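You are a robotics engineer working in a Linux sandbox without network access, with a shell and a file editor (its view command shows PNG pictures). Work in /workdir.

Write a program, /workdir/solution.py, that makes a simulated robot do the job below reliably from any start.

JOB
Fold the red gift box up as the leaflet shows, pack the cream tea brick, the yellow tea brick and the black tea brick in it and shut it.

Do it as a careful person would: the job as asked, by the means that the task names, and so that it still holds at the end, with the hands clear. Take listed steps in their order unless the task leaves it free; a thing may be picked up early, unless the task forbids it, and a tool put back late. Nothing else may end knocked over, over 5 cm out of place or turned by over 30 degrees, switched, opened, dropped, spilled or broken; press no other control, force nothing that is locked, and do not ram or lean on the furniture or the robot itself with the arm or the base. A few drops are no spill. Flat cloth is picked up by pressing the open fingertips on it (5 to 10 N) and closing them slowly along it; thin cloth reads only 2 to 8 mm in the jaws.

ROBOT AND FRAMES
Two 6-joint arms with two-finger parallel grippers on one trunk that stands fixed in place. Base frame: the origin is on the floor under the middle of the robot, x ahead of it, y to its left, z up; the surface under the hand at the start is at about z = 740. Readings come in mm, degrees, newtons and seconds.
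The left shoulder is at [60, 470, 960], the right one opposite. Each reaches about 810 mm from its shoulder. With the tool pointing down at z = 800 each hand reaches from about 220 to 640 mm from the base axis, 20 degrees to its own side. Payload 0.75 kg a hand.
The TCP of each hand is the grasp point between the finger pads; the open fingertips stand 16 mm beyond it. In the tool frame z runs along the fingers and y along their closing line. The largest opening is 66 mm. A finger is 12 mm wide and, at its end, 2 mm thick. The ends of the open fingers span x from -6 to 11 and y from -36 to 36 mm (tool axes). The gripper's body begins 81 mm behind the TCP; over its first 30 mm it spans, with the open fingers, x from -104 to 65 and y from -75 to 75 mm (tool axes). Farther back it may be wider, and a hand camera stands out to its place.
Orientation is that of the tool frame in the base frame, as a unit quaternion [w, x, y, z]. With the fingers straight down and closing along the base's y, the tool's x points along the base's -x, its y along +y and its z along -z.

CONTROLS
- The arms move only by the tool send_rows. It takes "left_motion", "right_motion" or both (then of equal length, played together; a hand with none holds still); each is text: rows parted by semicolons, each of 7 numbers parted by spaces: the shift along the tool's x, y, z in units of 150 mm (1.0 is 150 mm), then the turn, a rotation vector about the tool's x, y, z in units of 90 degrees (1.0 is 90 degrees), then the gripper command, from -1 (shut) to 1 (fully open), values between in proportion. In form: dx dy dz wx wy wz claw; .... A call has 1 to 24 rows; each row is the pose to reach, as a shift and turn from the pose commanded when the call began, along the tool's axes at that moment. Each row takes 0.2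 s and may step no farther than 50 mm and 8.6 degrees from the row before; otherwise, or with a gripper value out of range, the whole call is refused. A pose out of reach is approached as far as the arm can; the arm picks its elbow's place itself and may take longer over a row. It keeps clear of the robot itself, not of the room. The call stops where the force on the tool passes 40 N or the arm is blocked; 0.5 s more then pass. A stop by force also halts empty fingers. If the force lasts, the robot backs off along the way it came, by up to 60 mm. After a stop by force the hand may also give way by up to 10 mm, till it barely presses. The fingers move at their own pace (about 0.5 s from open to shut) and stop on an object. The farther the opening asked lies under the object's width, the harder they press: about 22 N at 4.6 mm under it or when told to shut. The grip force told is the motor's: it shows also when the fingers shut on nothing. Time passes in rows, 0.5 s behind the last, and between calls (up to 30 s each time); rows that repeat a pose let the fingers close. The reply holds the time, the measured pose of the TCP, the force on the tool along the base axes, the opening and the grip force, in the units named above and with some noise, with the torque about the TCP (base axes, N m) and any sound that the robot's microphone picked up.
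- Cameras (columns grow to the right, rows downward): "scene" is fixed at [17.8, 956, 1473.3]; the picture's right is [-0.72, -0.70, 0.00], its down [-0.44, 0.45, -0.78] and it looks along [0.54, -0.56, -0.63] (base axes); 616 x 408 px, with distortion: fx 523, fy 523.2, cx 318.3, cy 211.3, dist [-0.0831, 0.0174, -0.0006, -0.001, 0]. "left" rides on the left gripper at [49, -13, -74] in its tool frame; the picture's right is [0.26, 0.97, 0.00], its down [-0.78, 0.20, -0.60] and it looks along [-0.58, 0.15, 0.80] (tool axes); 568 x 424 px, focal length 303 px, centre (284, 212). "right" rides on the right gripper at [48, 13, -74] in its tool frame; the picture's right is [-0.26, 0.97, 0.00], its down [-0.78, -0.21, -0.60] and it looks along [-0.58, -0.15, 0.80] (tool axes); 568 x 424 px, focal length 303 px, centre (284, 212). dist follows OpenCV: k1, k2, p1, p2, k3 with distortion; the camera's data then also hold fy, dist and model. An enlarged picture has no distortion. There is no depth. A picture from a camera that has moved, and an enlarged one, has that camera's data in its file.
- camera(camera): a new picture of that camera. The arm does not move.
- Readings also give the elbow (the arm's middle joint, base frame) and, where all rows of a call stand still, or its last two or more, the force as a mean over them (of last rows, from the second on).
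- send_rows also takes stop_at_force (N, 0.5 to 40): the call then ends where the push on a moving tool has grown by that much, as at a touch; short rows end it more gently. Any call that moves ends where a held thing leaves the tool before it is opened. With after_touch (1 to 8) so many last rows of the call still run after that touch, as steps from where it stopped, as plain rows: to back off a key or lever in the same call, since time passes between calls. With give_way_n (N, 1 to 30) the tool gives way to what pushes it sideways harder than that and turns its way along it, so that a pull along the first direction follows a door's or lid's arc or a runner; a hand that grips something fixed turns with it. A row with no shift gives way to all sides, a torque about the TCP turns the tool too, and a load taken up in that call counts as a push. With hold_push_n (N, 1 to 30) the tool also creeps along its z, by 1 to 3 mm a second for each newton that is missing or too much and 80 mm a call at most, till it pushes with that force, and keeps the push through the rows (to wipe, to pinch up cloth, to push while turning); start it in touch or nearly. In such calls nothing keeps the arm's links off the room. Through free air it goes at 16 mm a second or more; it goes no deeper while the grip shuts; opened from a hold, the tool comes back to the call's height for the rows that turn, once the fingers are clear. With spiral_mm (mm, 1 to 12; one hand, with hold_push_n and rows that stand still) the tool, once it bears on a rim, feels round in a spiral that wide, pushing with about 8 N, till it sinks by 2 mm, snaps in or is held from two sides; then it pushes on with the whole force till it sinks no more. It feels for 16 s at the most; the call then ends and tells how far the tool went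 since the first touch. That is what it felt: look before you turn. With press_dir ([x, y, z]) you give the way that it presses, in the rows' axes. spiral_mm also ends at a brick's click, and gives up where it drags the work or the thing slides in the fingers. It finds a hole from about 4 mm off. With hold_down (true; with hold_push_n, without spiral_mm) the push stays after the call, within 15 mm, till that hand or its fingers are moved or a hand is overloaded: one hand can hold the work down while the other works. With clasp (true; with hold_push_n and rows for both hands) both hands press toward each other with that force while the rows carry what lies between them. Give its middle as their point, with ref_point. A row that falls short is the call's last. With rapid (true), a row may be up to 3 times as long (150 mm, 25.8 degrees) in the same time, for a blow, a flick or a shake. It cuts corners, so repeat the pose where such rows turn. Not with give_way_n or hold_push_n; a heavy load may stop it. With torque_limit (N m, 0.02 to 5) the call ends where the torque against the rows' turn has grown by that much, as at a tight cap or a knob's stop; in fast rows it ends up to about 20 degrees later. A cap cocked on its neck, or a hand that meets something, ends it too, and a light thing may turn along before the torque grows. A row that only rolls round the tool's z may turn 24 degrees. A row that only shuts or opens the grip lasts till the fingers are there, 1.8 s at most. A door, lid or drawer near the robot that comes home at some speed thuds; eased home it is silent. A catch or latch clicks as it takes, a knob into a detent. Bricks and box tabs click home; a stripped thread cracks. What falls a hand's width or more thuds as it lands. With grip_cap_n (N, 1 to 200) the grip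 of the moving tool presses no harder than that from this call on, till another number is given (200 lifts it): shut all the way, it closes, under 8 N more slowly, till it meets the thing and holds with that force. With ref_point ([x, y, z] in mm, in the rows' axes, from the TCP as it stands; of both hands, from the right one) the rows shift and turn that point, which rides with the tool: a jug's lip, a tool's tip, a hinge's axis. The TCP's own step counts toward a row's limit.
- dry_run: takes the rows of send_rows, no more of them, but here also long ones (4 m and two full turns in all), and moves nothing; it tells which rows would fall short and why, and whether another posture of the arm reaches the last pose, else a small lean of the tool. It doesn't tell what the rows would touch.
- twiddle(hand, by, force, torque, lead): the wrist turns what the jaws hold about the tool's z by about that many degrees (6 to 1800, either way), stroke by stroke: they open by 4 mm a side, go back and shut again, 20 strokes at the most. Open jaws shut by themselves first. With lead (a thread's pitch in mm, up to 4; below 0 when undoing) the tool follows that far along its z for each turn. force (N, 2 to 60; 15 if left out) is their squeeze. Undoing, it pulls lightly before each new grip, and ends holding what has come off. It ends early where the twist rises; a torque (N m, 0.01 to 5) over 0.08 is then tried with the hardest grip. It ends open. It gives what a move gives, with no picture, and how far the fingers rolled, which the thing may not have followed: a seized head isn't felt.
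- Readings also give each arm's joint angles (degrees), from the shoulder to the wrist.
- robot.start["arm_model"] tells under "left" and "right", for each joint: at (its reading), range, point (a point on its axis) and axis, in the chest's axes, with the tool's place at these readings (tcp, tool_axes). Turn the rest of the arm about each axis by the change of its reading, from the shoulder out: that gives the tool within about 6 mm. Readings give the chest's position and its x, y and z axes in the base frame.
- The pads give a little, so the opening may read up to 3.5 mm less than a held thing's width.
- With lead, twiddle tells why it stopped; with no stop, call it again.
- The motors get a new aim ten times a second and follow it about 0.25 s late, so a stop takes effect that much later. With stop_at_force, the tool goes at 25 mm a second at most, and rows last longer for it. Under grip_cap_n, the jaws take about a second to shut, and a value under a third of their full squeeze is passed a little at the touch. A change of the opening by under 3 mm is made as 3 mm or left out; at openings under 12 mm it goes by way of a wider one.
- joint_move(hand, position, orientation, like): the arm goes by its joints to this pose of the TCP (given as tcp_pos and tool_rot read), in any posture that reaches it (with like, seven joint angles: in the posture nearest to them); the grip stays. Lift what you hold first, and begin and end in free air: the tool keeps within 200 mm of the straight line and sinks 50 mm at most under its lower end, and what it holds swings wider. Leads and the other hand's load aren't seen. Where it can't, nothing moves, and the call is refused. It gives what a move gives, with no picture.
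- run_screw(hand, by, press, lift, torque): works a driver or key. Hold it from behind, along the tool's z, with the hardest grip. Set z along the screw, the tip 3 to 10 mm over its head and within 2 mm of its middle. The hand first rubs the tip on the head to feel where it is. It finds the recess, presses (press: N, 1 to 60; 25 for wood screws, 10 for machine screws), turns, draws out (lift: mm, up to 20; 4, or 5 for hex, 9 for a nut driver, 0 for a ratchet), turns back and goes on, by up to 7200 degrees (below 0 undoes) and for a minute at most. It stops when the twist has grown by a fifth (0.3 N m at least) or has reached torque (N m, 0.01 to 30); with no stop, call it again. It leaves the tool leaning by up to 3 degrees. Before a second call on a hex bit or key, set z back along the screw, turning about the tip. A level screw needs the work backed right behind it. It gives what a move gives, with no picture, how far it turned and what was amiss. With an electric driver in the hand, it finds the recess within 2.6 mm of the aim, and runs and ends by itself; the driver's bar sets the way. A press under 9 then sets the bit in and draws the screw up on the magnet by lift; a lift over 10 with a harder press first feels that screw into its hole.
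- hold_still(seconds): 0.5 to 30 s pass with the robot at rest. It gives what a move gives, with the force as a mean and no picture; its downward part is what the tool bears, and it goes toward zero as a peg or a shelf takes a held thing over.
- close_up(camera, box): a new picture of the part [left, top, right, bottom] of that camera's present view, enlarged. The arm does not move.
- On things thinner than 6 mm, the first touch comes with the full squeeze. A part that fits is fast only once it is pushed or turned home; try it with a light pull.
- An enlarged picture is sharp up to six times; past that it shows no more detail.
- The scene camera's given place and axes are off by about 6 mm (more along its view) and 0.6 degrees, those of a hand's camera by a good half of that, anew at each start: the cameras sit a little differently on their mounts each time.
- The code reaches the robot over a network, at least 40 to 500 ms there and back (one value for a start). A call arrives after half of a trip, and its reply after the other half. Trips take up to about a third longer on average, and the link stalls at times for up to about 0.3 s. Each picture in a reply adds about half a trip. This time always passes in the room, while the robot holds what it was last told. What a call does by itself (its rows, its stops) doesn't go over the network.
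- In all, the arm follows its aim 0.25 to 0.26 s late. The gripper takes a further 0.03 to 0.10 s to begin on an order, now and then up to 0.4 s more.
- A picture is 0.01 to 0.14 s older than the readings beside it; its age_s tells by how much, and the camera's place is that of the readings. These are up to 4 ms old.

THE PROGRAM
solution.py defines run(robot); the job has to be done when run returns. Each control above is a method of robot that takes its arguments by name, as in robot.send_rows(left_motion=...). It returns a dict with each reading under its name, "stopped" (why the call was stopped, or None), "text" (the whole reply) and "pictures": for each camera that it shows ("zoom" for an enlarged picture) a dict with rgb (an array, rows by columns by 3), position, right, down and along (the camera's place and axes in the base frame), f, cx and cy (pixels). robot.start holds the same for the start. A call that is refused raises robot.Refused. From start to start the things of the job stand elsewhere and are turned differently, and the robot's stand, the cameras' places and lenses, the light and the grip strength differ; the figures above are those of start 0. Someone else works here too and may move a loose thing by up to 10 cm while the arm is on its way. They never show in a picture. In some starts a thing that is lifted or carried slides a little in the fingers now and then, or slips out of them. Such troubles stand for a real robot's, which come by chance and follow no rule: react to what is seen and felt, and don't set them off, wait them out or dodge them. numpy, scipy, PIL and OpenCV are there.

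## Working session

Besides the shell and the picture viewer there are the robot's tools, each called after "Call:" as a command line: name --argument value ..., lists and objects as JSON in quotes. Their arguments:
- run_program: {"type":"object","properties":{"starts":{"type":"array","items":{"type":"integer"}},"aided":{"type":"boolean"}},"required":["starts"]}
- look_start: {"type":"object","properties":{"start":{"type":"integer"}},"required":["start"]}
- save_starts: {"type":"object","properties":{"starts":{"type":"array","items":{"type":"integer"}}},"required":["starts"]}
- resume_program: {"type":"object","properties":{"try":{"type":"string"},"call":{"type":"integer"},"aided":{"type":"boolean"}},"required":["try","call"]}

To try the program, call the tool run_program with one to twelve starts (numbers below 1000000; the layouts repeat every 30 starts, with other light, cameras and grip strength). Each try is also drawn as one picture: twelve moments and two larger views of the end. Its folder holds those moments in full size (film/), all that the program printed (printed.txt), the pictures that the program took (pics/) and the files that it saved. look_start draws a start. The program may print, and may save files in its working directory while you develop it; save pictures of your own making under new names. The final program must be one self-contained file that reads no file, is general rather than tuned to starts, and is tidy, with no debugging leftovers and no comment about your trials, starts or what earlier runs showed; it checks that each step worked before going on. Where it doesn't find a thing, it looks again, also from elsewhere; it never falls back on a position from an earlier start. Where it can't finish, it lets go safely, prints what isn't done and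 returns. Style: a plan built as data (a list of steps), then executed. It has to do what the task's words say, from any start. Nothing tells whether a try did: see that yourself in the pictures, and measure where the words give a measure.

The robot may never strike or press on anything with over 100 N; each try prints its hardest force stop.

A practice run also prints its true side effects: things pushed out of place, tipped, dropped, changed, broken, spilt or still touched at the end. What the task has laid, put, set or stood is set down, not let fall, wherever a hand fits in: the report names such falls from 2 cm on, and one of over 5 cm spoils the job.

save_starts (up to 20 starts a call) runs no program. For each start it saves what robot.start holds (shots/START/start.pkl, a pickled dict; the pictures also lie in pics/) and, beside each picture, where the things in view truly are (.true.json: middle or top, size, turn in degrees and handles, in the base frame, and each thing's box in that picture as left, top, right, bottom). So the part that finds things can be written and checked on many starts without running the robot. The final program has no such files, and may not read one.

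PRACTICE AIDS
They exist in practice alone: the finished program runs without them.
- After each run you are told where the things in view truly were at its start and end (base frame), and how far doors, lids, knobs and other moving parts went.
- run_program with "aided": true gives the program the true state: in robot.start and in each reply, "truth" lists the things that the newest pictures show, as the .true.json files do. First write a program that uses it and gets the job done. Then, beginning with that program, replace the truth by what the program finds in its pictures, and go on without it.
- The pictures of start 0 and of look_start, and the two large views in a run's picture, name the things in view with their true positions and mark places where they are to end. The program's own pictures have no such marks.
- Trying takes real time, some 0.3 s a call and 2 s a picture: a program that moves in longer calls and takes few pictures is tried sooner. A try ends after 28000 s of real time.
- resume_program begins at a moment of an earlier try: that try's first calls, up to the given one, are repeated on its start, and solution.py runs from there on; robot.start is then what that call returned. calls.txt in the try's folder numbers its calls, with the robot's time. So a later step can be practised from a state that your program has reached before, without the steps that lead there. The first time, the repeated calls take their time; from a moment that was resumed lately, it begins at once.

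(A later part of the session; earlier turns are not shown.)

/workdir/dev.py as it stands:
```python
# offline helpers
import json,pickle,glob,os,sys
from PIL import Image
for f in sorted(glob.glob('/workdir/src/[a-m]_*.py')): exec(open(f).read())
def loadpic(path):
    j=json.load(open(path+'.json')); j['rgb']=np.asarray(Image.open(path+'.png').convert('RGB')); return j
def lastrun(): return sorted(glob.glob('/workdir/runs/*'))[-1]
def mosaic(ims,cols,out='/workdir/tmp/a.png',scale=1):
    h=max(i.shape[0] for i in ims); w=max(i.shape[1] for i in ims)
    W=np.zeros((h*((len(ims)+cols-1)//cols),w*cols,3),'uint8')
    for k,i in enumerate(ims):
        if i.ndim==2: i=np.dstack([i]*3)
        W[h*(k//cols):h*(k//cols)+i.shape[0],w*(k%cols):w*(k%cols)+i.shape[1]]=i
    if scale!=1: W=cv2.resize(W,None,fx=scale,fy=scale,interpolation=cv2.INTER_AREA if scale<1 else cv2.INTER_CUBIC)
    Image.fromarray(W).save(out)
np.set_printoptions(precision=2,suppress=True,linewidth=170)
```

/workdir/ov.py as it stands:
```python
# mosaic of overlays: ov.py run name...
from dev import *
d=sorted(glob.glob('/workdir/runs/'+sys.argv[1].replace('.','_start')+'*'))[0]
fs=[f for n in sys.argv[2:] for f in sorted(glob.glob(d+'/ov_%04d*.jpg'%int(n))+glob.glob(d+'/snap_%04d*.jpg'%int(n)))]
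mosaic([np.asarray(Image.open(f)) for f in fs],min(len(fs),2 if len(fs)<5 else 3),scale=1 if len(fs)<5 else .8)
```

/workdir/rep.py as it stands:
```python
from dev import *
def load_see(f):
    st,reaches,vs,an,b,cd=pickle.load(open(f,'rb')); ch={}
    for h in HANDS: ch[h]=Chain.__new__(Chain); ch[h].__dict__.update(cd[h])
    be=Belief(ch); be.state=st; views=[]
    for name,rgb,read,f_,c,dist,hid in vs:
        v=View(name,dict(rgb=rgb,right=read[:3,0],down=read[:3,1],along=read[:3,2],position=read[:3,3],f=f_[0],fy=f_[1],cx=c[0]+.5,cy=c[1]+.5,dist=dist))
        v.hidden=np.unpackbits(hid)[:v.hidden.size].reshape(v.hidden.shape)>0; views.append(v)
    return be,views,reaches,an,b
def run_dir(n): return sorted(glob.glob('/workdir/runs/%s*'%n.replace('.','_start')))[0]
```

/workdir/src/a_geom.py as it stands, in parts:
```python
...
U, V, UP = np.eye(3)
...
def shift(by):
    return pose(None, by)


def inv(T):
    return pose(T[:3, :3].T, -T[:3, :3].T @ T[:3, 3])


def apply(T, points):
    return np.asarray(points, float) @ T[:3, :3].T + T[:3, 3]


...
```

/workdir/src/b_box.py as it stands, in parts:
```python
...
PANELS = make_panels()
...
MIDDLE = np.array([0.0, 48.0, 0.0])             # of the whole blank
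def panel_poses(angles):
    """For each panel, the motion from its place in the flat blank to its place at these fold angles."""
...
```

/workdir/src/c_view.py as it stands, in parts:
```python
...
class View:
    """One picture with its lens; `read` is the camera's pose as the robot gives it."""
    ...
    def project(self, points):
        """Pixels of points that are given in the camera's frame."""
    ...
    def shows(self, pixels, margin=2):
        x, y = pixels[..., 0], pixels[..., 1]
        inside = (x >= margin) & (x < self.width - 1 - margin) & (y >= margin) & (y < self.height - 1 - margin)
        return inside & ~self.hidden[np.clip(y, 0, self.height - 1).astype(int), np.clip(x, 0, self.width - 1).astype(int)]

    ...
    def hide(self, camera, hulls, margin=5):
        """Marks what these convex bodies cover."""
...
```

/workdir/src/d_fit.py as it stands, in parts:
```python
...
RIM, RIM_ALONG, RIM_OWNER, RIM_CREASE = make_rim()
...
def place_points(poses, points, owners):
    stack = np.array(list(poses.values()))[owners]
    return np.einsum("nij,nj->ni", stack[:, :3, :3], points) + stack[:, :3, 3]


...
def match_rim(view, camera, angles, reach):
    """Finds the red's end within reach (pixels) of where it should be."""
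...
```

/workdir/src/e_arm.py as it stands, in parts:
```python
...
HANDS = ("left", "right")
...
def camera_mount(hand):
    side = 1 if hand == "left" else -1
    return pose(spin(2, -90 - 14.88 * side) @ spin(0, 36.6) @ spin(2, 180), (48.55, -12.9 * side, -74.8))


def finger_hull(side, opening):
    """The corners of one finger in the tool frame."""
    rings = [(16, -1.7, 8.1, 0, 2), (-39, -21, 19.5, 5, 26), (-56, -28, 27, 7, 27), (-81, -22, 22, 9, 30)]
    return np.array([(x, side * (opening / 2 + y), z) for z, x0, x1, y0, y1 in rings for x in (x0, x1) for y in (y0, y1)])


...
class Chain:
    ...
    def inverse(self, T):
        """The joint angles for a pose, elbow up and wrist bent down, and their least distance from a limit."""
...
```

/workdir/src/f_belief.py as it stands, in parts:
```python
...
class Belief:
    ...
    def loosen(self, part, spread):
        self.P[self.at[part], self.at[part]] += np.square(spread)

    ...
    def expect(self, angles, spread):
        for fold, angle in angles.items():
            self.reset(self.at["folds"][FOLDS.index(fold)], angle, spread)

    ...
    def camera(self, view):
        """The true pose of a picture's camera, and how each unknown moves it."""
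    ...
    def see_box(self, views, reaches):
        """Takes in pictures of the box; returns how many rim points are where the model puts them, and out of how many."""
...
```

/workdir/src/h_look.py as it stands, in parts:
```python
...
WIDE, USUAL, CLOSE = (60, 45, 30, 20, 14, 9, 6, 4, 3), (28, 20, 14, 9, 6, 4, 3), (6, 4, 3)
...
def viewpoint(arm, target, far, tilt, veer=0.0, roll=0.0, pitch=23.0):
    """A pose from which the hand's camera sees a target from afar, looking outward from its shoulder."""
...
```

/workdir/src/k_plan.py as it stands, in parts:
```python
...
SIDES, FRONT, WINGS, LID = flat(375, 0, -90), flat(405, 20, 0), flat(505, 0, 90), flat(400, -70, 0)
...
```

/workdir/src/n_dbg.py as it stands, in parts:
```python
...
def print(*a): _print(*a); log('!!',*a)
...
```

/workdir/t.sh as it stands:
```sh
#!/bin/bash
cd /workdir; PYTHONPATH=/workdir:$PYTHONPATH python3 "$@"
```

Call:
run_program --starts '[0,1,2,3]' --aided true

```text
start 0: the program crashed; ended at 670 s after 287 calls; force stops 0; side effects: brick box is still touched; picture: runs/079_start0/film.png
truly, at the start (base frame, mm): red gift box middle [381.0, 175.0, 741.0], turned -75.0 degrees; tea brick middle [412.0, -17.0, 749.0], turned 132.0 degrees; red gift box inside top [383.0, 176.0, 743.0], turned -75.0 degrees; tea brick middle [529.0, -192.0, 749.0], turned -78.0 degrees; tea brick middle [541.0, -81.0, 749.0], turned -72.0 degrees; red gift box right front ear middle [330.0, 33.0, 741.0], turned to -0.0 degrees (shut 90.0, open 0.0); red gift box right side middle [413.0, 55.0, 741.0], turned to 0.0 degrees (shut 90.0, open 0.0); red gift box left side middle [350.0, 295.0, 741.0], turned to 0.0 degrees (shut 90.0, open 0.0); red gift box front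 wall middle [300.0, 154.0, 741.0], turned to -0.0 degrees (shut 90.0, open 0.0); red gift box back wall middle [463.0, 197.0, 741.0], turned to -0.0 degrees (shut 90.0, open 0.0); red gift box left front ear middle [266.0, 273.0, 741.0], turned to -0.0 degrees (shut 90.0, open 0.0); red gift box wall top middle [275.0, 147.0, 741.0], turned to -0.0 degrees (shut 90.0, open 0.0); red gift box left back ear middle [430.0, 317.0, 741.0], turned to 0.0 degrees (shut 90.0, open 0.0); red gift box inner wall middle [250.0, 140.0, 741.0], turned to -0.0 degrees (shut 90.0, open 0.0); red gift box right back ear middle [494.0, 77.0, 741.0], turned to 0.0 degrees (shut 90.0, open 0.0); red gift box lid middle [539.0, 217.0, 741.0], turned to -0.0 degrees (shut 90.0, open 0.0)
truly, at the end (base frame, mm): red gift box middle [382.0, 1.0, 741.0], turned -90.0 degrees; tea brick middle [336.0, -276.0, 749.0], turned 180.0 degrees; red gift box inside top [384.0, 1.0, 743.0], turned -90.0 degrees; tea brick middle [495.0, -278.0, 749.0], turned 180.0 degrees; tea brick middle [416.0, -280.0, 749.0], turned 180.0 degrees; red gift box right side middle [383.0, -105.0, 764.0], turned to 78.0 degrees (shut 90.0, open 0.0); red gift box right front ear middle [296.0, -110.0, 763.0], turned to -8.6 degrees (shut 90.0, open 0.0); red gift box front wall middle [298.0, 1.0, 742.0], turned to 0.0 degrees (shut 90.0, open 0.0); red gift box right back ear middle [466.0, -108.0, 763.0], turned to -8.6 degrees (shut 90.0, open 0.0); red gift box back wall middle [466.0, 2.0, 741.0], turned to 0.0 degrees (shut 90.0, open 0.0); red gift box wall top middle [272.0, 1.0, 742.0], turned to -0.0 degrees (shut 90.0, open 0.0); red gift box inner wall middle [246.0, 0.0, 742.0], turned to -0.0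 degrees (shut 90.0, open 0.0); red gift box left front ear middle [316.0, 80.0, 769.0], turned to 74.6 degrees (shut 90.0, open 0.0); red gift box left back ear middle [447.0, 84.0, 769.0], turned to 74.1 degrees (shut 90.0, open 0.0); red gift box left side middle [381.0, 108.0, 764.0], turned to 78.0 degrees (shut 90.0, open 0.0); red gift box lid middle [545.0, 2.0, 742.0], turned to -0.0 degrees (shut 90.0, open 0.0)
truly, parts that move: red gift box right front ear turns from 90 (shut) to 0 (open) degrees: -0 at the start, -21.1 to 0.2 on the way, -8.6 at the end; red gift box right side turns from 90 (shut) to 0 (open) degrees: 0 at the start, -0.4 to 144.4 on the way, 78 at the end; red gift box left side turns from 90 (shut) to 0 (open) degrees: 0 at the start, -0.9 to 146.7 on the way, 78 at the end; red gift box front wall turns from 90 (shut) to 0 (open) degrees: -0 at the start, -0 to -0 on the way, 0 at the end; red gift box back wall turns from 90 (shut) to 0 (open) degrees: -0 at the start, -0.2 to -0 on the way, 0 at the end; red gift box left front ear turns from 90 (shut) to 0 (open) degrees: -0 at the start, -27.9 to 134.1 on the way, 74.6 at the end; red gift box wall top turns from 90 (shut) to 0 (open) degrees: -0 at the start, -0 to -0 on the way, -0 at the end; red gift box left back ear turns from 90 (shut) to 0 (open) degrees: 0 at the start, -27.9 to 126.1 on the way, 74.1 at the end
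Traceback (most recent call last):
  File "solution.py", line 2192, in run
    debug(robot,tries=3)
    ~~~~~^^^^^^^^^^^^^^^
  File "solution.py", line 2182, in debug
    ok=carry_out(rig,PLAN[k]); save(rig,k+1)
  File "solution.py", line 2055, in carry_out
    if attempt(rig, step, count > 0):
       ~~~~~~~^^^^^^^^^^^^^^^^^^^^^^
  File "solution.py", line 2046, in attempt
    step.act(rig)
    ~~~~~~~~^^^^^
  File "solution.py", line 1570, in flatten_ear
    approach(rig, side, moved(wide, 35 * UP))
    ~~~~~~~~^^^^^^^^^^^^^^^^^^^^^^^^^^^^^^^^^
  File "solution.py", line 1289, in approach
    travel(rig, hand, placed(rig.belief.box, [way])[0])
    ~~~~~~^^^^^^^^^^^^^^^^^^^^^^^^^^^^^^^^^^^^^^^^^^^^^
  File "solution.py", line 1283, in travel
    rig.swing(hand, raised(rig, hand, way.pose), way.opening)
    ~~~~~~~~~^^^^^^^^^^^^^^^^^^^^^^^^^^^^^^^^^^^^^^^^^^^^^^^^
  File "solution.py", line 941, in swing
    self.play({hand: rows})
    ~~~~~~~~~^^^^^^^^^^^^^^
  File "solution.py", line 903, in play
    reply = self.robot.send_rows(**motions, **({} if cap is None else {"grip_cap_n": cap}))
  File "solution.py", line 2091, in call
    r=getattr(s.r,name)(**k); s.keep(r); s.last=r
Refused: 1.080564 is not a number from -1 to 1

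start 1: the program crashed; ended at 633 s after 332 calls; force stops 0; side effects: brick box is still touched; picture: runs/079_start1/film.png
truly, at the start (base frame, mm): red gift box middle [387.0, 236.0, 741.0], turned -19.0 degrees; tea brick middle [407.0, -145.0, 749.0], turned -125.0 degrees; red gift box inside top [388.0, 238.0, 743.0], turned -19.0 degrees; tea brick middle [345.0, -17.0, 749.0], turned 58.0 degrees; tea brick middle [541.0, -52.0, 749.0], turned -76.0 degrees; red gift box front wall middle [360.0, 157.0, 741.0], turned to -0.0 degrees (shut 90.0, open 0.0); red gift box wall top middle [351.0, 132.0, 741.0], turned to -0.0 degrees (shut 90.0, open 0.0); red gift box left side middle [270.0, 277.0, 741.0], turned to 0.0 degrees (shut 90.0, open 0.0); red gift box inner wall middle [343.0, 108.0, 741.0], turned to -0.0 degrees (shut 90.0, open 0.0); red gift box back wall middle [415.0, 316.0, 741.0], turned to -0.0 degrees (shut 90.0, open 0.0); red gift box left front ear middle [242.0, 195.0, 741.0], turned to -0.0 degrees (shut 90.0, open 0.0); red gift box left back ear middle [298.0, 356.0, 741.0], turned to 0.0 degrees (shut 90.0, open 0.0); red gift box right side middle [505.0, 196.0, 741.0], turned to 0.0 degrees (shut 90.0, open 0.0); red gift box right front ear middle [476.0, 114.0, 741.0], turned to -0.0 degrees (shut 90.0, open 0.0); red gift box right back ear middle [532.0, 275.0, 741.0], turned to 0.0 degrees (shut 90.0, open 0.0); red gift box lid middle [441.0, 391.0, 741.0], turned to -0.0 degrees (shut 90.0, open 0.0)
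truly, at the end (base frame, mm): red gift box middle [373.0, 5.0, 741.0], turned -89.0 degrees; tea brick middle [492.0, -274.0, 749.0], turned 180.0 degrees; red gift box inside top [375.0, 5.0, 743.0], turned -89.0 degrees; tea brick middle [410.0, -275.0, 749.0], turned 0.0 degrees; tea brick middle [332.0, -276.0, 749.0], turned -180.0 degrees; red gift box right side middle [375.0, -102.0, 763.0], turned to 75.2 degrees (shut 90.0, open 0.0); red gift box right front ear middle [288.0, -107.0, 762.0], turned to -6.3 degrees (shut 90.0, open 0.0); red gift box front wall middle [289.0, 4.0, 742.0], turned to 0.0 degrees (shut 90.0, open 0.0); red gift box right back ear middle [458.0, -103.0, 762.0], turned to -6.3 degrees (shut 90.0, open 0.0); red gift box back wall middle [457.0, 7.0, 741.0], turned to 0.0 degrees (shut 90.0, open 0.0); red gift box wall top middle [263.0, 3.0, 742.0], turned to -0.0 degrees (shut 90.0, open 0.0); red gift box inner wall middle [237.0, 3.0, 742.0], turned to 0.0 degrees (shut 90.0, open 0.0); red gift box left front ear middle [306.0, 85.0, 770.0], turned to 74.8 degrees (shut 90.0, open 0.0); red gift box left back ear middle [437.0, 90.0, 770.0], turned to 72.8 degrees (shut 90.0, open 0.0); red gift box left side middle [371.0, 113.0, 763.0], turned to 74.7 degrees (shut 90.0, open 0.0); red gift box right lid wing middle [541.0, -105.0, 742.0], turned to 0.1 degrees (shut 90.0, open 0.0)
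truly, parts that move: red gift box front wall turns from 90 (shut) to 0 (open) degrees: -0 at the start, -0 to -0 on the way, 0 at the end; red gift box wall top turns from 90 (shut) to 0 (open) degrees: -0 at the start, -0 to -0 on the way, -0 at the end; red gift box left side turns from 90 (shut) to 0 (open) degrees: 0 at the start, -1.7 to 144.1 on the way, 74.7 at the end; red gift box inner wall turns from 90 (shut) to 0 (open) degrees: -0 at the start, -0 to -0 on the way, 0 at the end; red gift box back wall turns from 90 (shut) to 0 (open) degrees: -0 at the start, -0.2 to -0 on the way, 0 at the end; red gift box left front ear turns from 90 (shut) to 0 (open) degrees: -0 at the start, -20.1 to 134.4 on the way, 74.8 at the end; red gift box left back ear turns from 90 (shut) to 0 (open) degrees: 0 at the start, -20 to 127.1 on the way, 72.8 at the end; red gift box right side turns from 90 (shut) to 0 (open) degrees: 0 at the start, -0.4 to 143.5 on the way, 75.2 at the end
Traceback (most recent call last):
  File "solution.py", line 2192, in run
    debug(robot,tries=3)
    ~~~~~^^^^^^^^^^^^^^^
  File "solution.py", line 2182, in debug
    ok=carry_out(rig,PLAN[k]); save(rig,k+1)
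  File "solution.py", line 2055, in carry_out
    if attempt(rig, step, count > 0):
       ~~~~~~~^^^^^^^^^^^^^^^^^^^^^^
  File "solution.py", line 2046, in attempt
    step.act(rig)
    ~~~~~~~~^^^^^
  File "solution.py", line 1570, in flatten_ear
    approach(rig, side, moved(wide, 35 * UP))
    ~~~~~~~~^^^^^^^^^^^^^^^^^^^^^^^^^^^^^^^^^
  File "solution.py", line 1289, in approach
    travel(rig, hand, placed(rig.belief.box, [way])[0])
    ~~~~~~^^^^^^^^^^^^^^^^^^^^^^^^^^^^^^^^^^^^^^^^^^^^^
  File "solution.py", line 1283, in travel
    rig.swing(hand, raised(rig, hand, way.pose), way.opening)
    ~~~~~~~~~^^^^^^^^^^^^^^^^^^^^^^^^^^^^^^^^^^^^^^^^^^^^^^^^
  File "solution.py", line 941, in swing
    self.play({hand: rows})
    ~~~~~~~~~^^^^^^^^^^^^^^
  File "solution.py", line 903, in play
    reply = self.robot.send_rows(**motions, **({} if cap is None else {"grip_cap_n": cap}))
  File "solution.py", line 2091, in call
    r=getattr(s.r,name)(**k); s.keep(r); s.last=r
Refused: 1.08237 is not a number from -1 to 1

start 2: the program crashed; ended at 752 s after 365 calls; force stops 0; side effects: brick box is still touched; picture: runs/079_start2/film.png
truly, at the start (base frame, mm): red gift box middle [371.0, 260.0, 741.0], turned 7.0 degrees; tea brick middle [279.0, 16.0, 749.0], turned 105.0 degrees; red gift box inside top [371.0, 262.0, 743.0], turned 7.0 degrees; tea brick middle [266.0, -122.0, 749.0], turned -158.0 degrees; tea brick middle [423.0, -18.0, 749.0], turned 65.0 degrees; red gift box back wall middle [361.0, 344.0, 741.0], turned to -0.0 degrees (shut 90.0, open 0.0); red gift box lid middle [351.0, 422.0, 741.0], turned to -0.0 degrees (shut 90.0, open 0.0); red gift box right back ear middle [484.0, 358.0, 741.0], turned to 0.0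 degrees (shut 90.0, open 0.0); red gift box right lid wing middle [464.0, 438.0, 741.0], turned to 0.0 degrees (shut 90.0, open 0.0); red gift box lid flap middle [342.0, 496.0, 741.0], turned to 0.0 degrees (shut 90.0, open 0.0); red gift box inner wall middle [387.0, 125.0, 741.0], turned to -0.0 degrees (shut 90.0, open 0.0); red gift box right side middle [494.0, 275.0, 741.0], turned to 0.0 degrees (shut 90.0, open 0.0); red gift box left back ear middle [238.0, 328.0, 741.0], turned to 0.0 degrees (shut 90.0, open 0.0); red gift box left lid wing middle [238.0, 411.0, 741.0], turned to 0.0 degrees (shut 90.0, open 0.0); red gift box wall top middle [384.0, 151.0, 741.0], turned to -0.0 degrees (shut 90.0, open 0.0); red gift box left side middle [247.0, 245.0, 741.0], turned to 0.0 degrees (shut 90.0, open 0.0)
truly, at the end (base frame, mm): red gift box middle [380.0, -3.0, 741.0], turned -90.0 degrees; tea brick middle [485.0, -282.0, 749.0], turned -1.0 degrees; red gift box inside top [382.0, -3.0, 743.0], turned -90.0 degrees; tea brick middle [327.0, -279.0, 749.0], turned 180.0 degrees; tea brick middle [406.0, -283.0, 749.0], turned 0.0 degrees; red gift box right side middle [381.0, -109.0, 764.0], turned to 77.5 degrees (shut 90.0, open 0.0); red gift box right front ear middle [294.0, -116.0, 762.0], turned to -11.8 degrees (shut 90.0, open 0.0); red gift box front wall middle [296.0, -3.0, 742.0], turned to 0.0 degrees (shut 90.0, open 0.0); red gift box right back ear middle [464.0, -114.0, 762.0], turned to -11.8 degrees (shut 90.0, open 0.0); red gift box back wall middle [464.0, -3.0, 742.0], turned to 0.0 degrees (shut 90.0, open 0.0); red gift box wall top middle [270.0, -4.0, 742.0], turned to 0.0 degrees (shut 90.0, open 0.0); red gift box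 inner wall middle [244.0, -4.0, 742.0], turned to 0.0 degrees (shut 90.0, open 0.0); red gift box left front ear middle [314.0, 77.0, 770.0], turned to 74.0 degrees (shut 90.0, open 0.0); red gift box left back ear middle [445.0, 81.0, 769.0], turned to 73.3 degrees (shut 90.0, open 0.0); red gift box left side middle [379.0, 104.0, 763.0], turned to 74.9 degrees (shut 90.0, open 0.0); red gift box lid middle [543.0, -2.0, 742.0], turned to -0.0 degrees (shut 90.0, open 0.0)
truly, parts that move: red gift box back wall turns from 90 (shut) to 0 (open) degrees: -0 at the start, -0.3 to -0 on the way, 0 at the end; red gift box lid turns from 90 (shut) to 0 (open) degrees: -0 at the start, -0 to 0.1 on the way, -0 at the end; red gift box right back ear turns from 90 (shut) to 0 (open) degrees: 0 at the start, -28 to 0.1 on the way, -11.8 at the end; red gift box right lid wing turns from 90 (shut) to 0 (open) degrees: 0 at the start, 0 to 0 on the way, 0 at the end; red gift box lid flap turns from 90 (shut) to 0 (open) degrees: 0 at the start, 0 to 0 on the way, 0 at the end; red gift box inner wall turns from 90 (shut) to 0 (open) degrees: -0 at the start, -0 to -0 on the way, 0 at the end; red gift box right side turns from 90 (shut) to 0 (open) degrees: 0 at the start, -0.8 to 147.1 on the way, 77.5 at the end; red gift box left back ear turns from 90 (shut) to 0 (open) degrees: 0 at the start, -26.4 to 119.4 on the way, 73.3 at the end
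Traceback (most recent call last):
  File "solution.py", line 2192, in run
    debug(robot,tries=3)
    ~~~~~^^^^^^^^^^^^^^^
  File "solution.py", line 2182, in debug
    ok=carry_out(rig,PLAN[k]); save(rig,k+1)
  File "solution.py", line 2055, in carry_out
    if attempt(rig, step, count > 0):
       ~~~~~~~^^^^^^^^^^^^^^^^^^^^^^
  File "solution.py", line 2046, in attempt
    step.act(rig)
    ~~~~~~~~^^^^^
  File "solution.py", line 1570, in flatten_ear
    approach(rig, side, moved(wide, 35 * UP))
    ~~~~~~~~^^^^^^^^^^^^^^^^^^^^^^^^^^^^^^^^^
  File "solution.py", line 1289, in approach
    travel(rig, hand, placed(rig.belief.box, [way])[0])
    ~~~~~~^^^^^^^^^^^^^^^^^^^^^^^^^^^^^^^^^^^^^^^^^^^^^
  File "solution.py", line 1283, in travel
    rig.swing(hand, raised(rig, hand, way.pose), way.opening)
    ~~~~~~~~~^^^^^^^^^^^^^^^^^^^^^^^^^^^^^^^^^^^^^^^^^^^^^^^^
  File "solution.py", line 941, in swing
    self.play({hand: rows})
    ~~~~~~~~~^^^^^^^^^^^^^^
  File "solution.py", line 903, in play
    reply = self.robot.send_rows(**motions, **({} if cap is None else {"grip_cap_n": cap}))
  File "solution.py", line 2091, in call
    r=getattr(s.r,name)(**k); s.keep(r); s.last=r
Refused: 1.081797 is not a number from -1 to 1

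start 3: the program crashed; ended at 590 s after 311 calls; force stops 0; side effects: brick box is still touched; picture: runs/079_start3/film.png
truly, at the start (base frame, mm): red gift box middle [504.0, 251.0, 741.0], turned 17.0 degrees; tea brick middle [593.0, -39.0, 749.0], turned -112.0 degrees; red gift box inside top [504.0, 252.0, 743.0], turned 17.0 degrees; tea brick middle [454.0, -132.0, 749.0], turned -7.0 degrees; tea brick middle [353.0, -5.0, 749.0], turned -152.0 degrees; red gift box left back ear middle [361.0, 294.0, 741.0], turned to 0.0 degrees (shut 90.0, open 0.0); red gift box left side middle [385.0, 214.0, 741.0], turned to 0.0 degrees (shut 90.0, open 0.0); red gift box left lid wing middle [347.0, 376.0, 741.0], turned to 0.0 degrees (shut 90.0, open 0.0); red gift box back wall middle [479.0, 331.0, 741.0], turned to -0.0 degrees (shut 90.0, open 0.0); red gift box lid middle [456.0, 407.0, 741.0], turned to -0.0 degrees (shut 90.0, open 0.0); red gift box left front ear middle [411.0, 131.0, 741.0], turned to -0.0 degrees (shut 90.0, open 0.0); red gift box front wall middle [529.0, 170.0, 741.0], turned to -0.0 degrees (shut 90.0, open 0.0); red gift box lid flap middle [434.0, 478.0, 741.0], turned to 0.0 degrees (shut 90.0, open 0.0); red gift box wall top middle [536.0, 145.0, 741.0], turned to -0.0 degrees (shut 90.0, open 0.0); red gift box inner wall middle [544.0, 121.0, 741.0], turned to -0.0 degrees (shut 90.0, open 0.0); red gift box right back ear middle [598.0, 367.0, 741.0], turned to 0.0 degrees (shut 90.0, open 0.0)
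truly, at the end (base frame, mm): red gift box middle [384.0, 1.0, 741.0], turned -90.0 degrees; tea brick middle [500.0, -270.0, 749.0], turned -180.0 degrees; red gift box inside top [386.0, 1.0, 743.0], turned -90.0 degrees; tea brick middle [341.0, -275.0, 749.0], turned 0.0 degrees; tea brick middle [420.0, -276.0, 749.0], turned -180.0 degrees; red gift box right side middle [384.0, -106.0, 764.0], turned to 76.5 degrees (shut 90.0, open 0.0); red gift box right front ear middle [298.0, -112.0, 762.0], turned to -12.7 degrees (shut 90.0, open 0.0); red gift box front wall middle [300.0, 1.0, 742.0], turned to 0.0 degrees (shut 90.0, open 0.0); red gift box right back ear middle [467.0, -112.0, 762.0], turned to -12.7 degrees (shut 90.0, open 0.0); red gift box back wall middle [468.0, 0.0, 741.0], turned to 0.0 degrees (shut 90.0, open 0.0); red gift box wall top middle [274.0, 1.0, 742.0], turned to -0.0 degrees (shut 90.0, open 0.0); red gift box inner wall middle [249.0, 1.0, 742.0], turned to -0.0 degrees (shut 90.0, open 0.0); red gift box left front ear middle [317.0, 82.0, 771.0], turned to 72.6 degrees (shut 90.0, open 0.0); red gift box left back ear middle [450.0, 85.0, 770.0], turned to 73.2 degrees (shut 90.0, open 0.0); red gift box left side middle [384.0, 108.0, 763.0], turned to 74.0 degrees (shut 90.0, open 0.0); red gift box lid middle [547.0, 0.0, 741.0], turned to -0.0 degrees (shut 90.0, open 0.0)
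truly, parts that move: red gift box left back ear turns from 90 (shut) to 0 (open) degrees: 0 at the start, -24.4 to 118.5 on the way, 73.2 at the end; red gift box left side turns from 90 (shut) to 0 (open) degrees: 0 at the start, -2 to 145.8 on the way, 74 at the end; red gift box left lid wing turns from 90 (shut) to 0 (open) degrees: 0 at the start, 0 to 0 on the way, 0 at the end; red gift box back wall turns from 90 (shut) to 0 (open) degrees: -0 at the start, -0.2 to -0 on the way, 0 at the end; red gift box lid turns from 90 (shut) to 0 (open) degrees: -0 at the start, -0 to 0.1 on the way, -0 at the end; red gift box left front ear turns from 90 (shut) to 0 (open) degrees: -0 at the start, -24.4 to 134.1 on the way, 72.6 at the end; red gift box front wall turns from 90 (shut) to 0 (open) degrees: -0 at the start, -0 to -0 on the way, 0 at the end; red gift box lid flap turns from 90 (shut) to 0 (open) degrees: 0 at the start, 0 to 0 on the way, 0 at the end
Traceback (most recent call last):
  File "solution.py", line 2192, in run
    debug(robot,tries=3)
    ~~~~~^^^^^^^^^^^^^^^
  File "solution.py", line 2182, in debug
    ok=carry_out(rig,PLAN[k]); save(rig,k+1)
  File "solution.py", line 2055, in carry_out
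    if attempt(rig, step, count > 0):
       ~~~~~~~^^^^^^^^^^^^^^^^^^^^^^
  File "solution.py", line 2046, in attempt
    step.act(rig)
    ~~~~~~~~^^^^^
  File "solution.py", line 1570, in flatten_ear
    approach(rig, side, moved(wide, 35 * UP))
    ~~~~~~~~^^^^^^^^^^^^^^^^^^^^^^^^^^^^^^^^^
  File "solution.py", line 1289, in approach
    travel(rig, hand, placed(rig.belief.box, [way])[0])
    ~~~~~~^^^^^^^^^^^^^^^^^^^^^^^^^^^^^^^^^^^^^^^^^^^^^
  File "solution.py", line 1283, in travel
    rig.swing(hand, raised(rig, hand, way.pose), way.opening)
    ~~~~~~~~~^^^^^^^^^^^^^^^^^^^^^^^^^^^^^^^^^^^^^^^^^^^^^^^^
  File "solution.py", line 941, in swing
    self.play({hand: rows})
    ~~~~~~~~~^^^^^^^^^^^^^^
  File "solution.py", line 903, in play
    reply = self.robot.send_rows(**motions, **({} if cap is None else {"grip_cap_n": cap}))
  File "solution.py", line 2091, in call
    r=getattr(s.r,name)(**k); s.keep(r); s.last=r
Refused: 1.08085 is not a number from -1 to 1
```

```bash
cd /workdir; for s in 0 1 2 3; do echo == $s; grep -vE "^(Trace|  File|    [a-z~^r]|Refused)" runs/079_start$s/log.txt | cut -c1-150 | tail -n +4; grep -E "read " runs/079_start$s/trace.txt | cut -c9- | tr '\n' ';'; echo;  grep -oE "d0\.[0-9]+" runs/079_start$s/trace.txt | sort | tail -3 | tr '\n' ' '; done; ./t.sh ov.py 079.3 0 2>/dev/null; ls runs/079_start3/sur*
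```

```text
== 0
3 lay the black brick aside [73 156s/115s] box [378. 177.] -75 err [-2.8  2.2  0.2] 0.1 
4 calibrate the arms at the work place [120 275s/205s] box [377.  -2.] -90 err [-2.4  1.5 -0.9] 0.1 front=-0(12)
5 start the left side [142 319s/258s] box [376.  -6.] -90 err [-2.2  2.1 -1. ] -0.4 front=-0(12) ls=11(10)
6 start the right side [164 375s/302s] box [376.  -1.] -90 err [-2.9  1.7 -1.1] -0.1 front=-0(12) rs=10(11)
7 fold the left side up [195 448s/390s] box [376.  -3.] -90 err [-3.1  0.9 -0.9] 0.1 ls=79(79) lfe=-11(-12) lbe=-11(-10)
8 fold the right side up [225 519s/443s] box [377.  -0.] -90 err [-3.1  1.7 -0.6] 0.0 rs=78(78) rfe=-9(-8) rbe=-9(-8)
9 turn the left front ear in [253 587s/520s] box [377.   0.] -90 err [-3.5  2.  -0.4] 0.2 lfe=75(75)
10 turn the left back ear in [281 655s/576s] box [377.   1.] -89 err [-4.   1.4 -0.3] 0.6 lbe=74(74)
       ~~~~~~~^^^^^^^^^^^^^^^^^^^^^^
           ~~~~~~~~~~~~^^

True 10.5s misfits ['front', 'inner'];True 9.0s misfits ['front', 'inner'];True 10.2s misfits ['front', 'inner'];True 11.8s misfits ['front', 'right front ear'];True 1.5s misfits [];True 1.7s misfits [];True 1.5s misfits [];
d0.018 d0.019 d0.021 == 1
3 lay the black brick aside [118 202s/157s] box [392. 236.] -19 err [ 5.2 -0.5  0.6] -0.5 
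4 calibrate the arms at the work place [167 308s/249s] box [376.   0.] -90 err [ 3.5 -0.8 -1.3] -0.1 front=-0(12)
5 start the left side [189 346s/284s] box [377.  -3.] -90 err [ 4.1 -0.5 -1.4] -0.5 front=0(12) ls=10(11)
6 start the right side [211 394s/326s] box [377.   1.] -90 err [ 4.  -0.5 -1.5] -0.2 front=0(12) rs=10(10)
7 fold the left side up [241 452s/398s] box [376.  -1.] -90 err [ 3.5 -2.2 -1.4] 0.2 ls=75(75) lfe=-8(-8) lbe=-8(-7)
8 fold the right side up [271 511s/442s] box [376.   2.] -90 err [ 4.  -1.6 -1.4] -0.2 rs=75(75) rfe=-6(-6) rbe=-6(-6)
9 turn the left front ear in [299 568s/503s] box [376.   2.] -90 err [ 4.  -1.7 -1.3] -0.9 lfe=75(75)
10 turn the left back ear in [326 620s/556s] box [376.   3.] -89 err [ 3.9 -0.9 -0.2] -0.3 lbe=73(73)
       ~~~~~~~^^^^^^^^^^^^^^^^^^^^^^
           ~~~~~~~~~~~~^^

True 9.9s misfits ['front', 'inner'];True 10.4s misfits ['front', 'inner'];True 7.8s misfits ['front', 'inner'];True 11.6s misfits ['front', 'right front ear'];True 1.5s misfits [];True 1.6s misfits [];True 1.6s misfits [];
d0.013 d0.013 d0.022 == 2
3 lay the black brick aside [78 136s/104s] box [370. 264.] 7 err [-1.3  3.6 -0.3] 0.3 
4 calibrate the arms at the work place [199 405s/326s] box [376.  -1.] -90 err [ 3.2  3.7 -1. ] 0.2 front=-0(18)
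5 start the left side [221 444s/382s] box [374.  -8.] -90 err [ 2.2  4.1 -1. ] 0.9 front=-0(18) ls=11(9)
6 start the right side [243 495s/425s] box [376.  -4.] -90 err [ 2.4  2.7 -1. ] 1.1 front=-0(18) rs=10(9)
7 fold the left side up [273 557s/486s] box [378.  -5.] -90 err [ 3.1  2.4 -1. ] 1.1 ls=77(77) lfe=-10(-10) lbe=-10(-10)
8 fold the right side up [304 624s/553s] box [381.  -3.] -90 err [ 3.3  3.6 -0.9] 0.4 rs=78(78) rfe=-12(-12) rbe=-12(-12)
9 turn the left front ear in [332 683s/604s] box [382.  -3.] -89 err [ 3.5  3.3 -0.8] 0.6 lfe=74(74)
10 turn the left back ear in [359 739s/676s] box [381.  -1.] -89 err [ 1.9  3.5 -0.7] 1.1 lbe=73(73)
       ~~~~~~~^^^^^^^^^^^^^^^^^^^^^^
           ~~~~~~~~~~~~^^

True 7.1s misfits ['right front ear'];True 4.0s misfits ['front', 'right front ear'];True 4.9s misfits ['front', 'right front ear'];True 11.6s misfits ['front', 'inner'];True 9.9s misfits ['front', 'inner'];True 9.6s misfits ['front', 'inner'];True 14.9s misfits ['front'];True 1.5s misfits [];True 1.7s misfits [];True 1.7s misfits [];
d0.015 d0.016 d0.043 == 3
3 lay the black brick aside [93 157s/126s] box [502. 247.] 17 err [-2.  -4.  -0.6] -0.4 
4 calibrate the arms at the work place [146 272s/217s] box [375.  -2.] -90 err [-3.2 -3.5 -0.9] -0.2 front=0(18)
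5 start the left side [168 306s/257s] box [375.  -7.] -91 err [-3.8 -2.7 -0.8] -0.0 front=-0(19) ls=10(11)
6 start the right side [190 353s/294s] box [375.  -3.] -90 err [-3.9 -3.5 -0.9] -0.5 front=-0(19) rs=10(10)
7 fold the left side up [220 410s/363s] box [378.  -3.] -91 err [-3.  -3.4 -0.6] -0.5 ls=76(76) lfe=-10(-10) lbe=-10(-10)
8 fold the right side up [249 468s/411s] box [379.  -4.] -90 err [-3.4 -3.2 -0.3] -0.5 rs=77(77) rfe=-13(-12) rbe=-13(-12)
9 turn the left front ear in [277 523s/458s] box [379.  -3.] -90 err [-2.6 -2.  -0.2] -0.5 lfe=73(73)
10 turn the left back ear in [305 578s/520s] box [380.  -2.] -90 err [-2.7 -2.4 -0. ] -0.3 front=0(-3) lbe=73(74)
       ~~~~~~~^^^^^^^^^^^^^^^^^^^^^^
           ~~~~~~~~~~~~^^

True 10.4s misfits ['front', 'inner'];True 9.3s misfits ['front', 'inner'];True 10.6s misfits ['front', 'inner'];True 12.9s misfits ['front', 'right front ear'];True 1.7s misfits [];True 1.7s misfits [];True 1.7s misfits [];
d0.014 d0.014 d0.015 runs/079_start3/sur_0122.pkl
runs/079_start3/sur_0168.pkl
runs/079_start3/sur_0190.pkl
runs/079_start3/sur_0220.pkl
runs/079_start3/sur_0249.pkl
runs/079_start3/sur_0277.pkl
runs/079_start3/sur_0305.pkl
```

```bash
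cd /workdir && ./t.sh ov.py 079.3 305 && cat > tmp/h1.py <<'E'
from rep import *
from collections import defaultdict
for f in sorted(glob.glob('/workdir/runs/079_start[23]/sur_*.pkl'))[::3]:
    be,views,(folds,sv),an,b=load_see(f)
    be.loosen("box",[6,6,2,0,0,0]); be.expect(an,.3); be.see_box(views,USUAL)
    S=defaultdict(lambda:np.zeros(4))
    for v in views:
        m=match_rim(v,inv(be.box)@be.camera(v)[0],be.angles,3); ok=m.found&(abs(m.offset)<1.5)
        for o,br,k in zip(RIM_OWNER[m.index],m.broad,ok): S[list(PANELS)[o]][2*(not br):2*(not br)+2]+=(k,1)
    print(f[-20:],'; '.join('%s %d/%d %d/%d'%(''.join(w[0] for w in k.split()) if ' ' in k else k,*v) for k,v in S.items()))
E
./t.sh tmp/h1.py
```

```text
_start2/sur_0102.pkl floor 0/0 5/9; front 3/5 20/55; top 4/4 1/1; inner 79/80 0/0; back 14/14 29/44; lid 27/28 0/0; flap 110/110 0/0; rs 63/65 0/2; rbe 42/43 36/49; rw 63/63 1/1; ls 29/29 1/1; lfe 47/47 23/23; rfe 45/48 4/69; lbe 34/36 15/16; lw 64/65 1/1
_start2/sur_0175.pkl floor 0/0 6/12; front 2/4 1/44; top 3/3 1/1; inner 17/17 0/0; back 26/26 37/53; lid 30/30 0/0; flap 100/101 0/0; rs 66/71 0/2; rfe 43/46 2/47; rbe 72/72 27/45; ls 69/71 0/1; lbe 69/69 22/41; lw 63/66 3/4; rw 71/73 4/4; lfe 45/48 2/45
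_start2/sur_0273.pkl floor 0/0 2/3; front 9/11 11/34; top 3/3 0/0; inner 31/31 0/0; rs 56/60 1/1; rfe 44/47 6/46; ls 76/79 59/108; lfe 45/48 16/30; lbe 51/52 33/48; lw 51/54 1/2; back 8/8 40/40; lid 25/26 0/1; flap 121/122 0/0; rbe 38/38 31/38; rw 56/56 3/4
_start2/sur_0359.pkl front 19/20 13/13; top 3/3 0/0; inner 15/15 0/0; back 29/29 21/21; lid 24/25 1/1; rs 72/74 32/39; rfe 40/43 12/12; rbe 55/63 39/42; rw 61/70 1/2; ls 81/98 38/49; lbe 24/25 78/85; lw 76/76 1/2; flap 122/123 0/0; lfe 15/18 17/18
_start3/sur_0190.pkl floor 0/0 3/8; front 3/5 3/64; back 3/3 56/57; lid 23/25 0/0; flap 123/123 0/0; rs 98/103 1/1; rfe 46/47 4/43; rbe 54/54 35/51; rw 50/51 4/5; top 3/3 0/0; inner 30/31 0/0; ls 61/64 1/1; lbe 36/39 32/37; lw 44/44 3/4; lfe 46/47 7/46
_start3/sur_0277.pkl floor 1/1 0/0; front 37/44 14/14; top 5/5 0/0; inner 50/57 0/0; back 21/22 31/32; lid 28/31 0/0; rfe 49/50 12/12; ls 85/92 30/58; lfe 22/27 57/74; lbe 40/41 46/70; lw 66/71 1/3; flap 121/121 0/0; rs 50/52 27/42; rbe 62/64 33/40; rw 56/64 1/2
```

View /workdir/tmp/a.png

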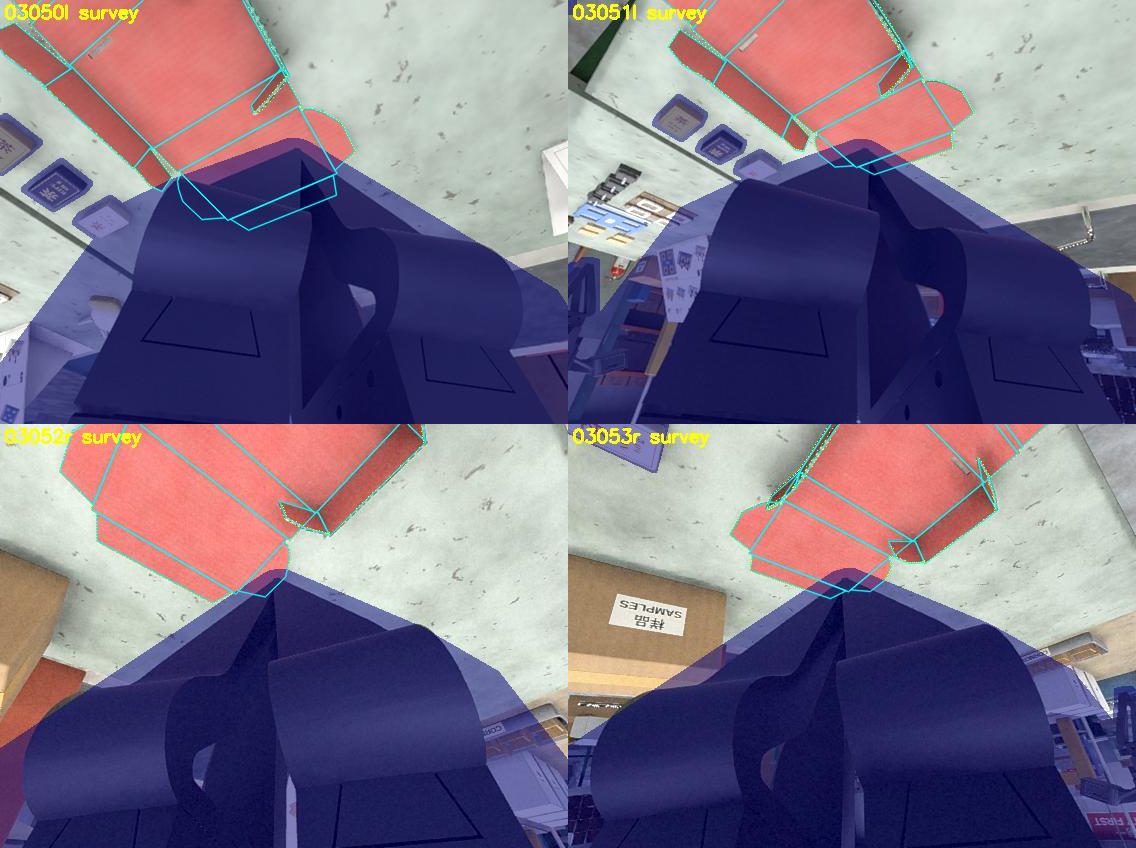

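```bash
cd /workdir && cat > tmp/h2.py <<'E'
from rep import *
import types
be,views,(folds,sv),an,b=load_see('/workdir/runs/079_start3/sur_0305.pkl')
class A: 
    def __init__(s,h): s.hand=h; s.chain=be.chains[h]
    def room(s,T): return s.chain.inverse(T)[1]-3
masks={}
for h in HANDS:
  for w in (0,66):
    v=View(h,dict(rgb=views[0].rgb,right=U,down=V,along=UP,position=0*U,f=303,cx=284,cy=212)); v.hide(camera_mount(h),[finger_hull(1,w),finger_hull(-1,w)],8); masks[h,w]=v
st={'left side':80,'right side':80,**{s+e:80 for s in('left','right') for e in(' front ear',' back ear')}}
for name,P in (('SIDES',SIDES),('FRONT',FRONT),('WINGS',WINGS),('LID',LID)):
    B=shift(740*UP)@P; pts=apply(B,place_points(panel_poses(st),RIM,RIM_OWNER)); res=[]
    for h in HANDS:
      r=[]
      for w,pitch,far,tilt,roll in product((0,66),(13,16,19,23),(450,),(35,),(-60,-40,-20,0,20,40,60)):
        try: T=viewpoint(A(h),apply(B,MIDDLE+15*UP),far,tilt,0,roll,pitch)
        except Trouble: continue
        v=masks[h,w]; r.append((round(v.shows(v.project(apply(inv(T@camera_mount(h)),pts))).mean(),2),w,pitch,roll))
      print(name,h,sorted(r)[::-1][:5],'roll0',max(x for x in r if x[3]==0))
E
./t.sh tmp/h2.py | sed 's/np.float64//g'
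```

```text
SIDES left [((0.88), 66, 23, -60), ((0.86), 66, 23, 0), ((0.85), 66, 23, -20), ((0.83), 66, 23, 20), ((0.83), 66, 23, -40)] roll0 ((0.86), 66, 23, 0)
SIDES right [((0.88), 66, 23, 60), ((0.86), 66, 23, 0), ((0.85), 66, 23, 20), ((0.83), 66, 23, 40), ((0.83), 66, 23, -20)] roll0 ((0.86), 66, 23, 0)
FRONT left [((0.88), 66, 19, -40), ((0.87), 66, 19, -20), ((0.86), 66, 16, -20), ((0.85), 66, 23, -60), ((0.85), 66, 19, -60)] roll0 ((0.8), 66, 16, 0)
FRONT right [((0.93), 66, 19, 40), ((0.91), 66, 23, 60), ((0.91), 66, 23, 20), ((0.91), 66, 19, 60), ((0.9), 66, 23, 40)] roll0 ((0.84), 66, 23, 0)
WINGS left [((0.9), 66, 19, 60), ((0.89), 66, 23, 60), ((0.89), 66, 23, 40), ((0.87), 66, 23, 0), ((0.86), 66, 23, 20)] roll0 ((0.87), 66, 23, 0)
WINGS right [((0.9), 66, 19, -60), ((0.89), 66, 23, -60), ((0.88), 66, 23, -40), ((0.87), 66, 23, 0), ((0.86), 66, 23, 60)] roll0 ((0.87), 66, 23, 0)
LID left [((0.9), 66, 16, -40), ((0.87), 66, 19, -60), ((0.86), 66, 23, -60), ((0.86), 66, 19, -40), ((0.85), 66, 19, -20)] roll0 ((0.8), 66, 13, 0)
LID right [((0.93), 66, 16, 40), ((0.92), 66, 23, 20), ((0.92), 66, 19, 40), ((0.91), 66, 23, 60), ((0.91), 66, 23, 40)] roll0 ((0.86), 66, 23, 0)
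```

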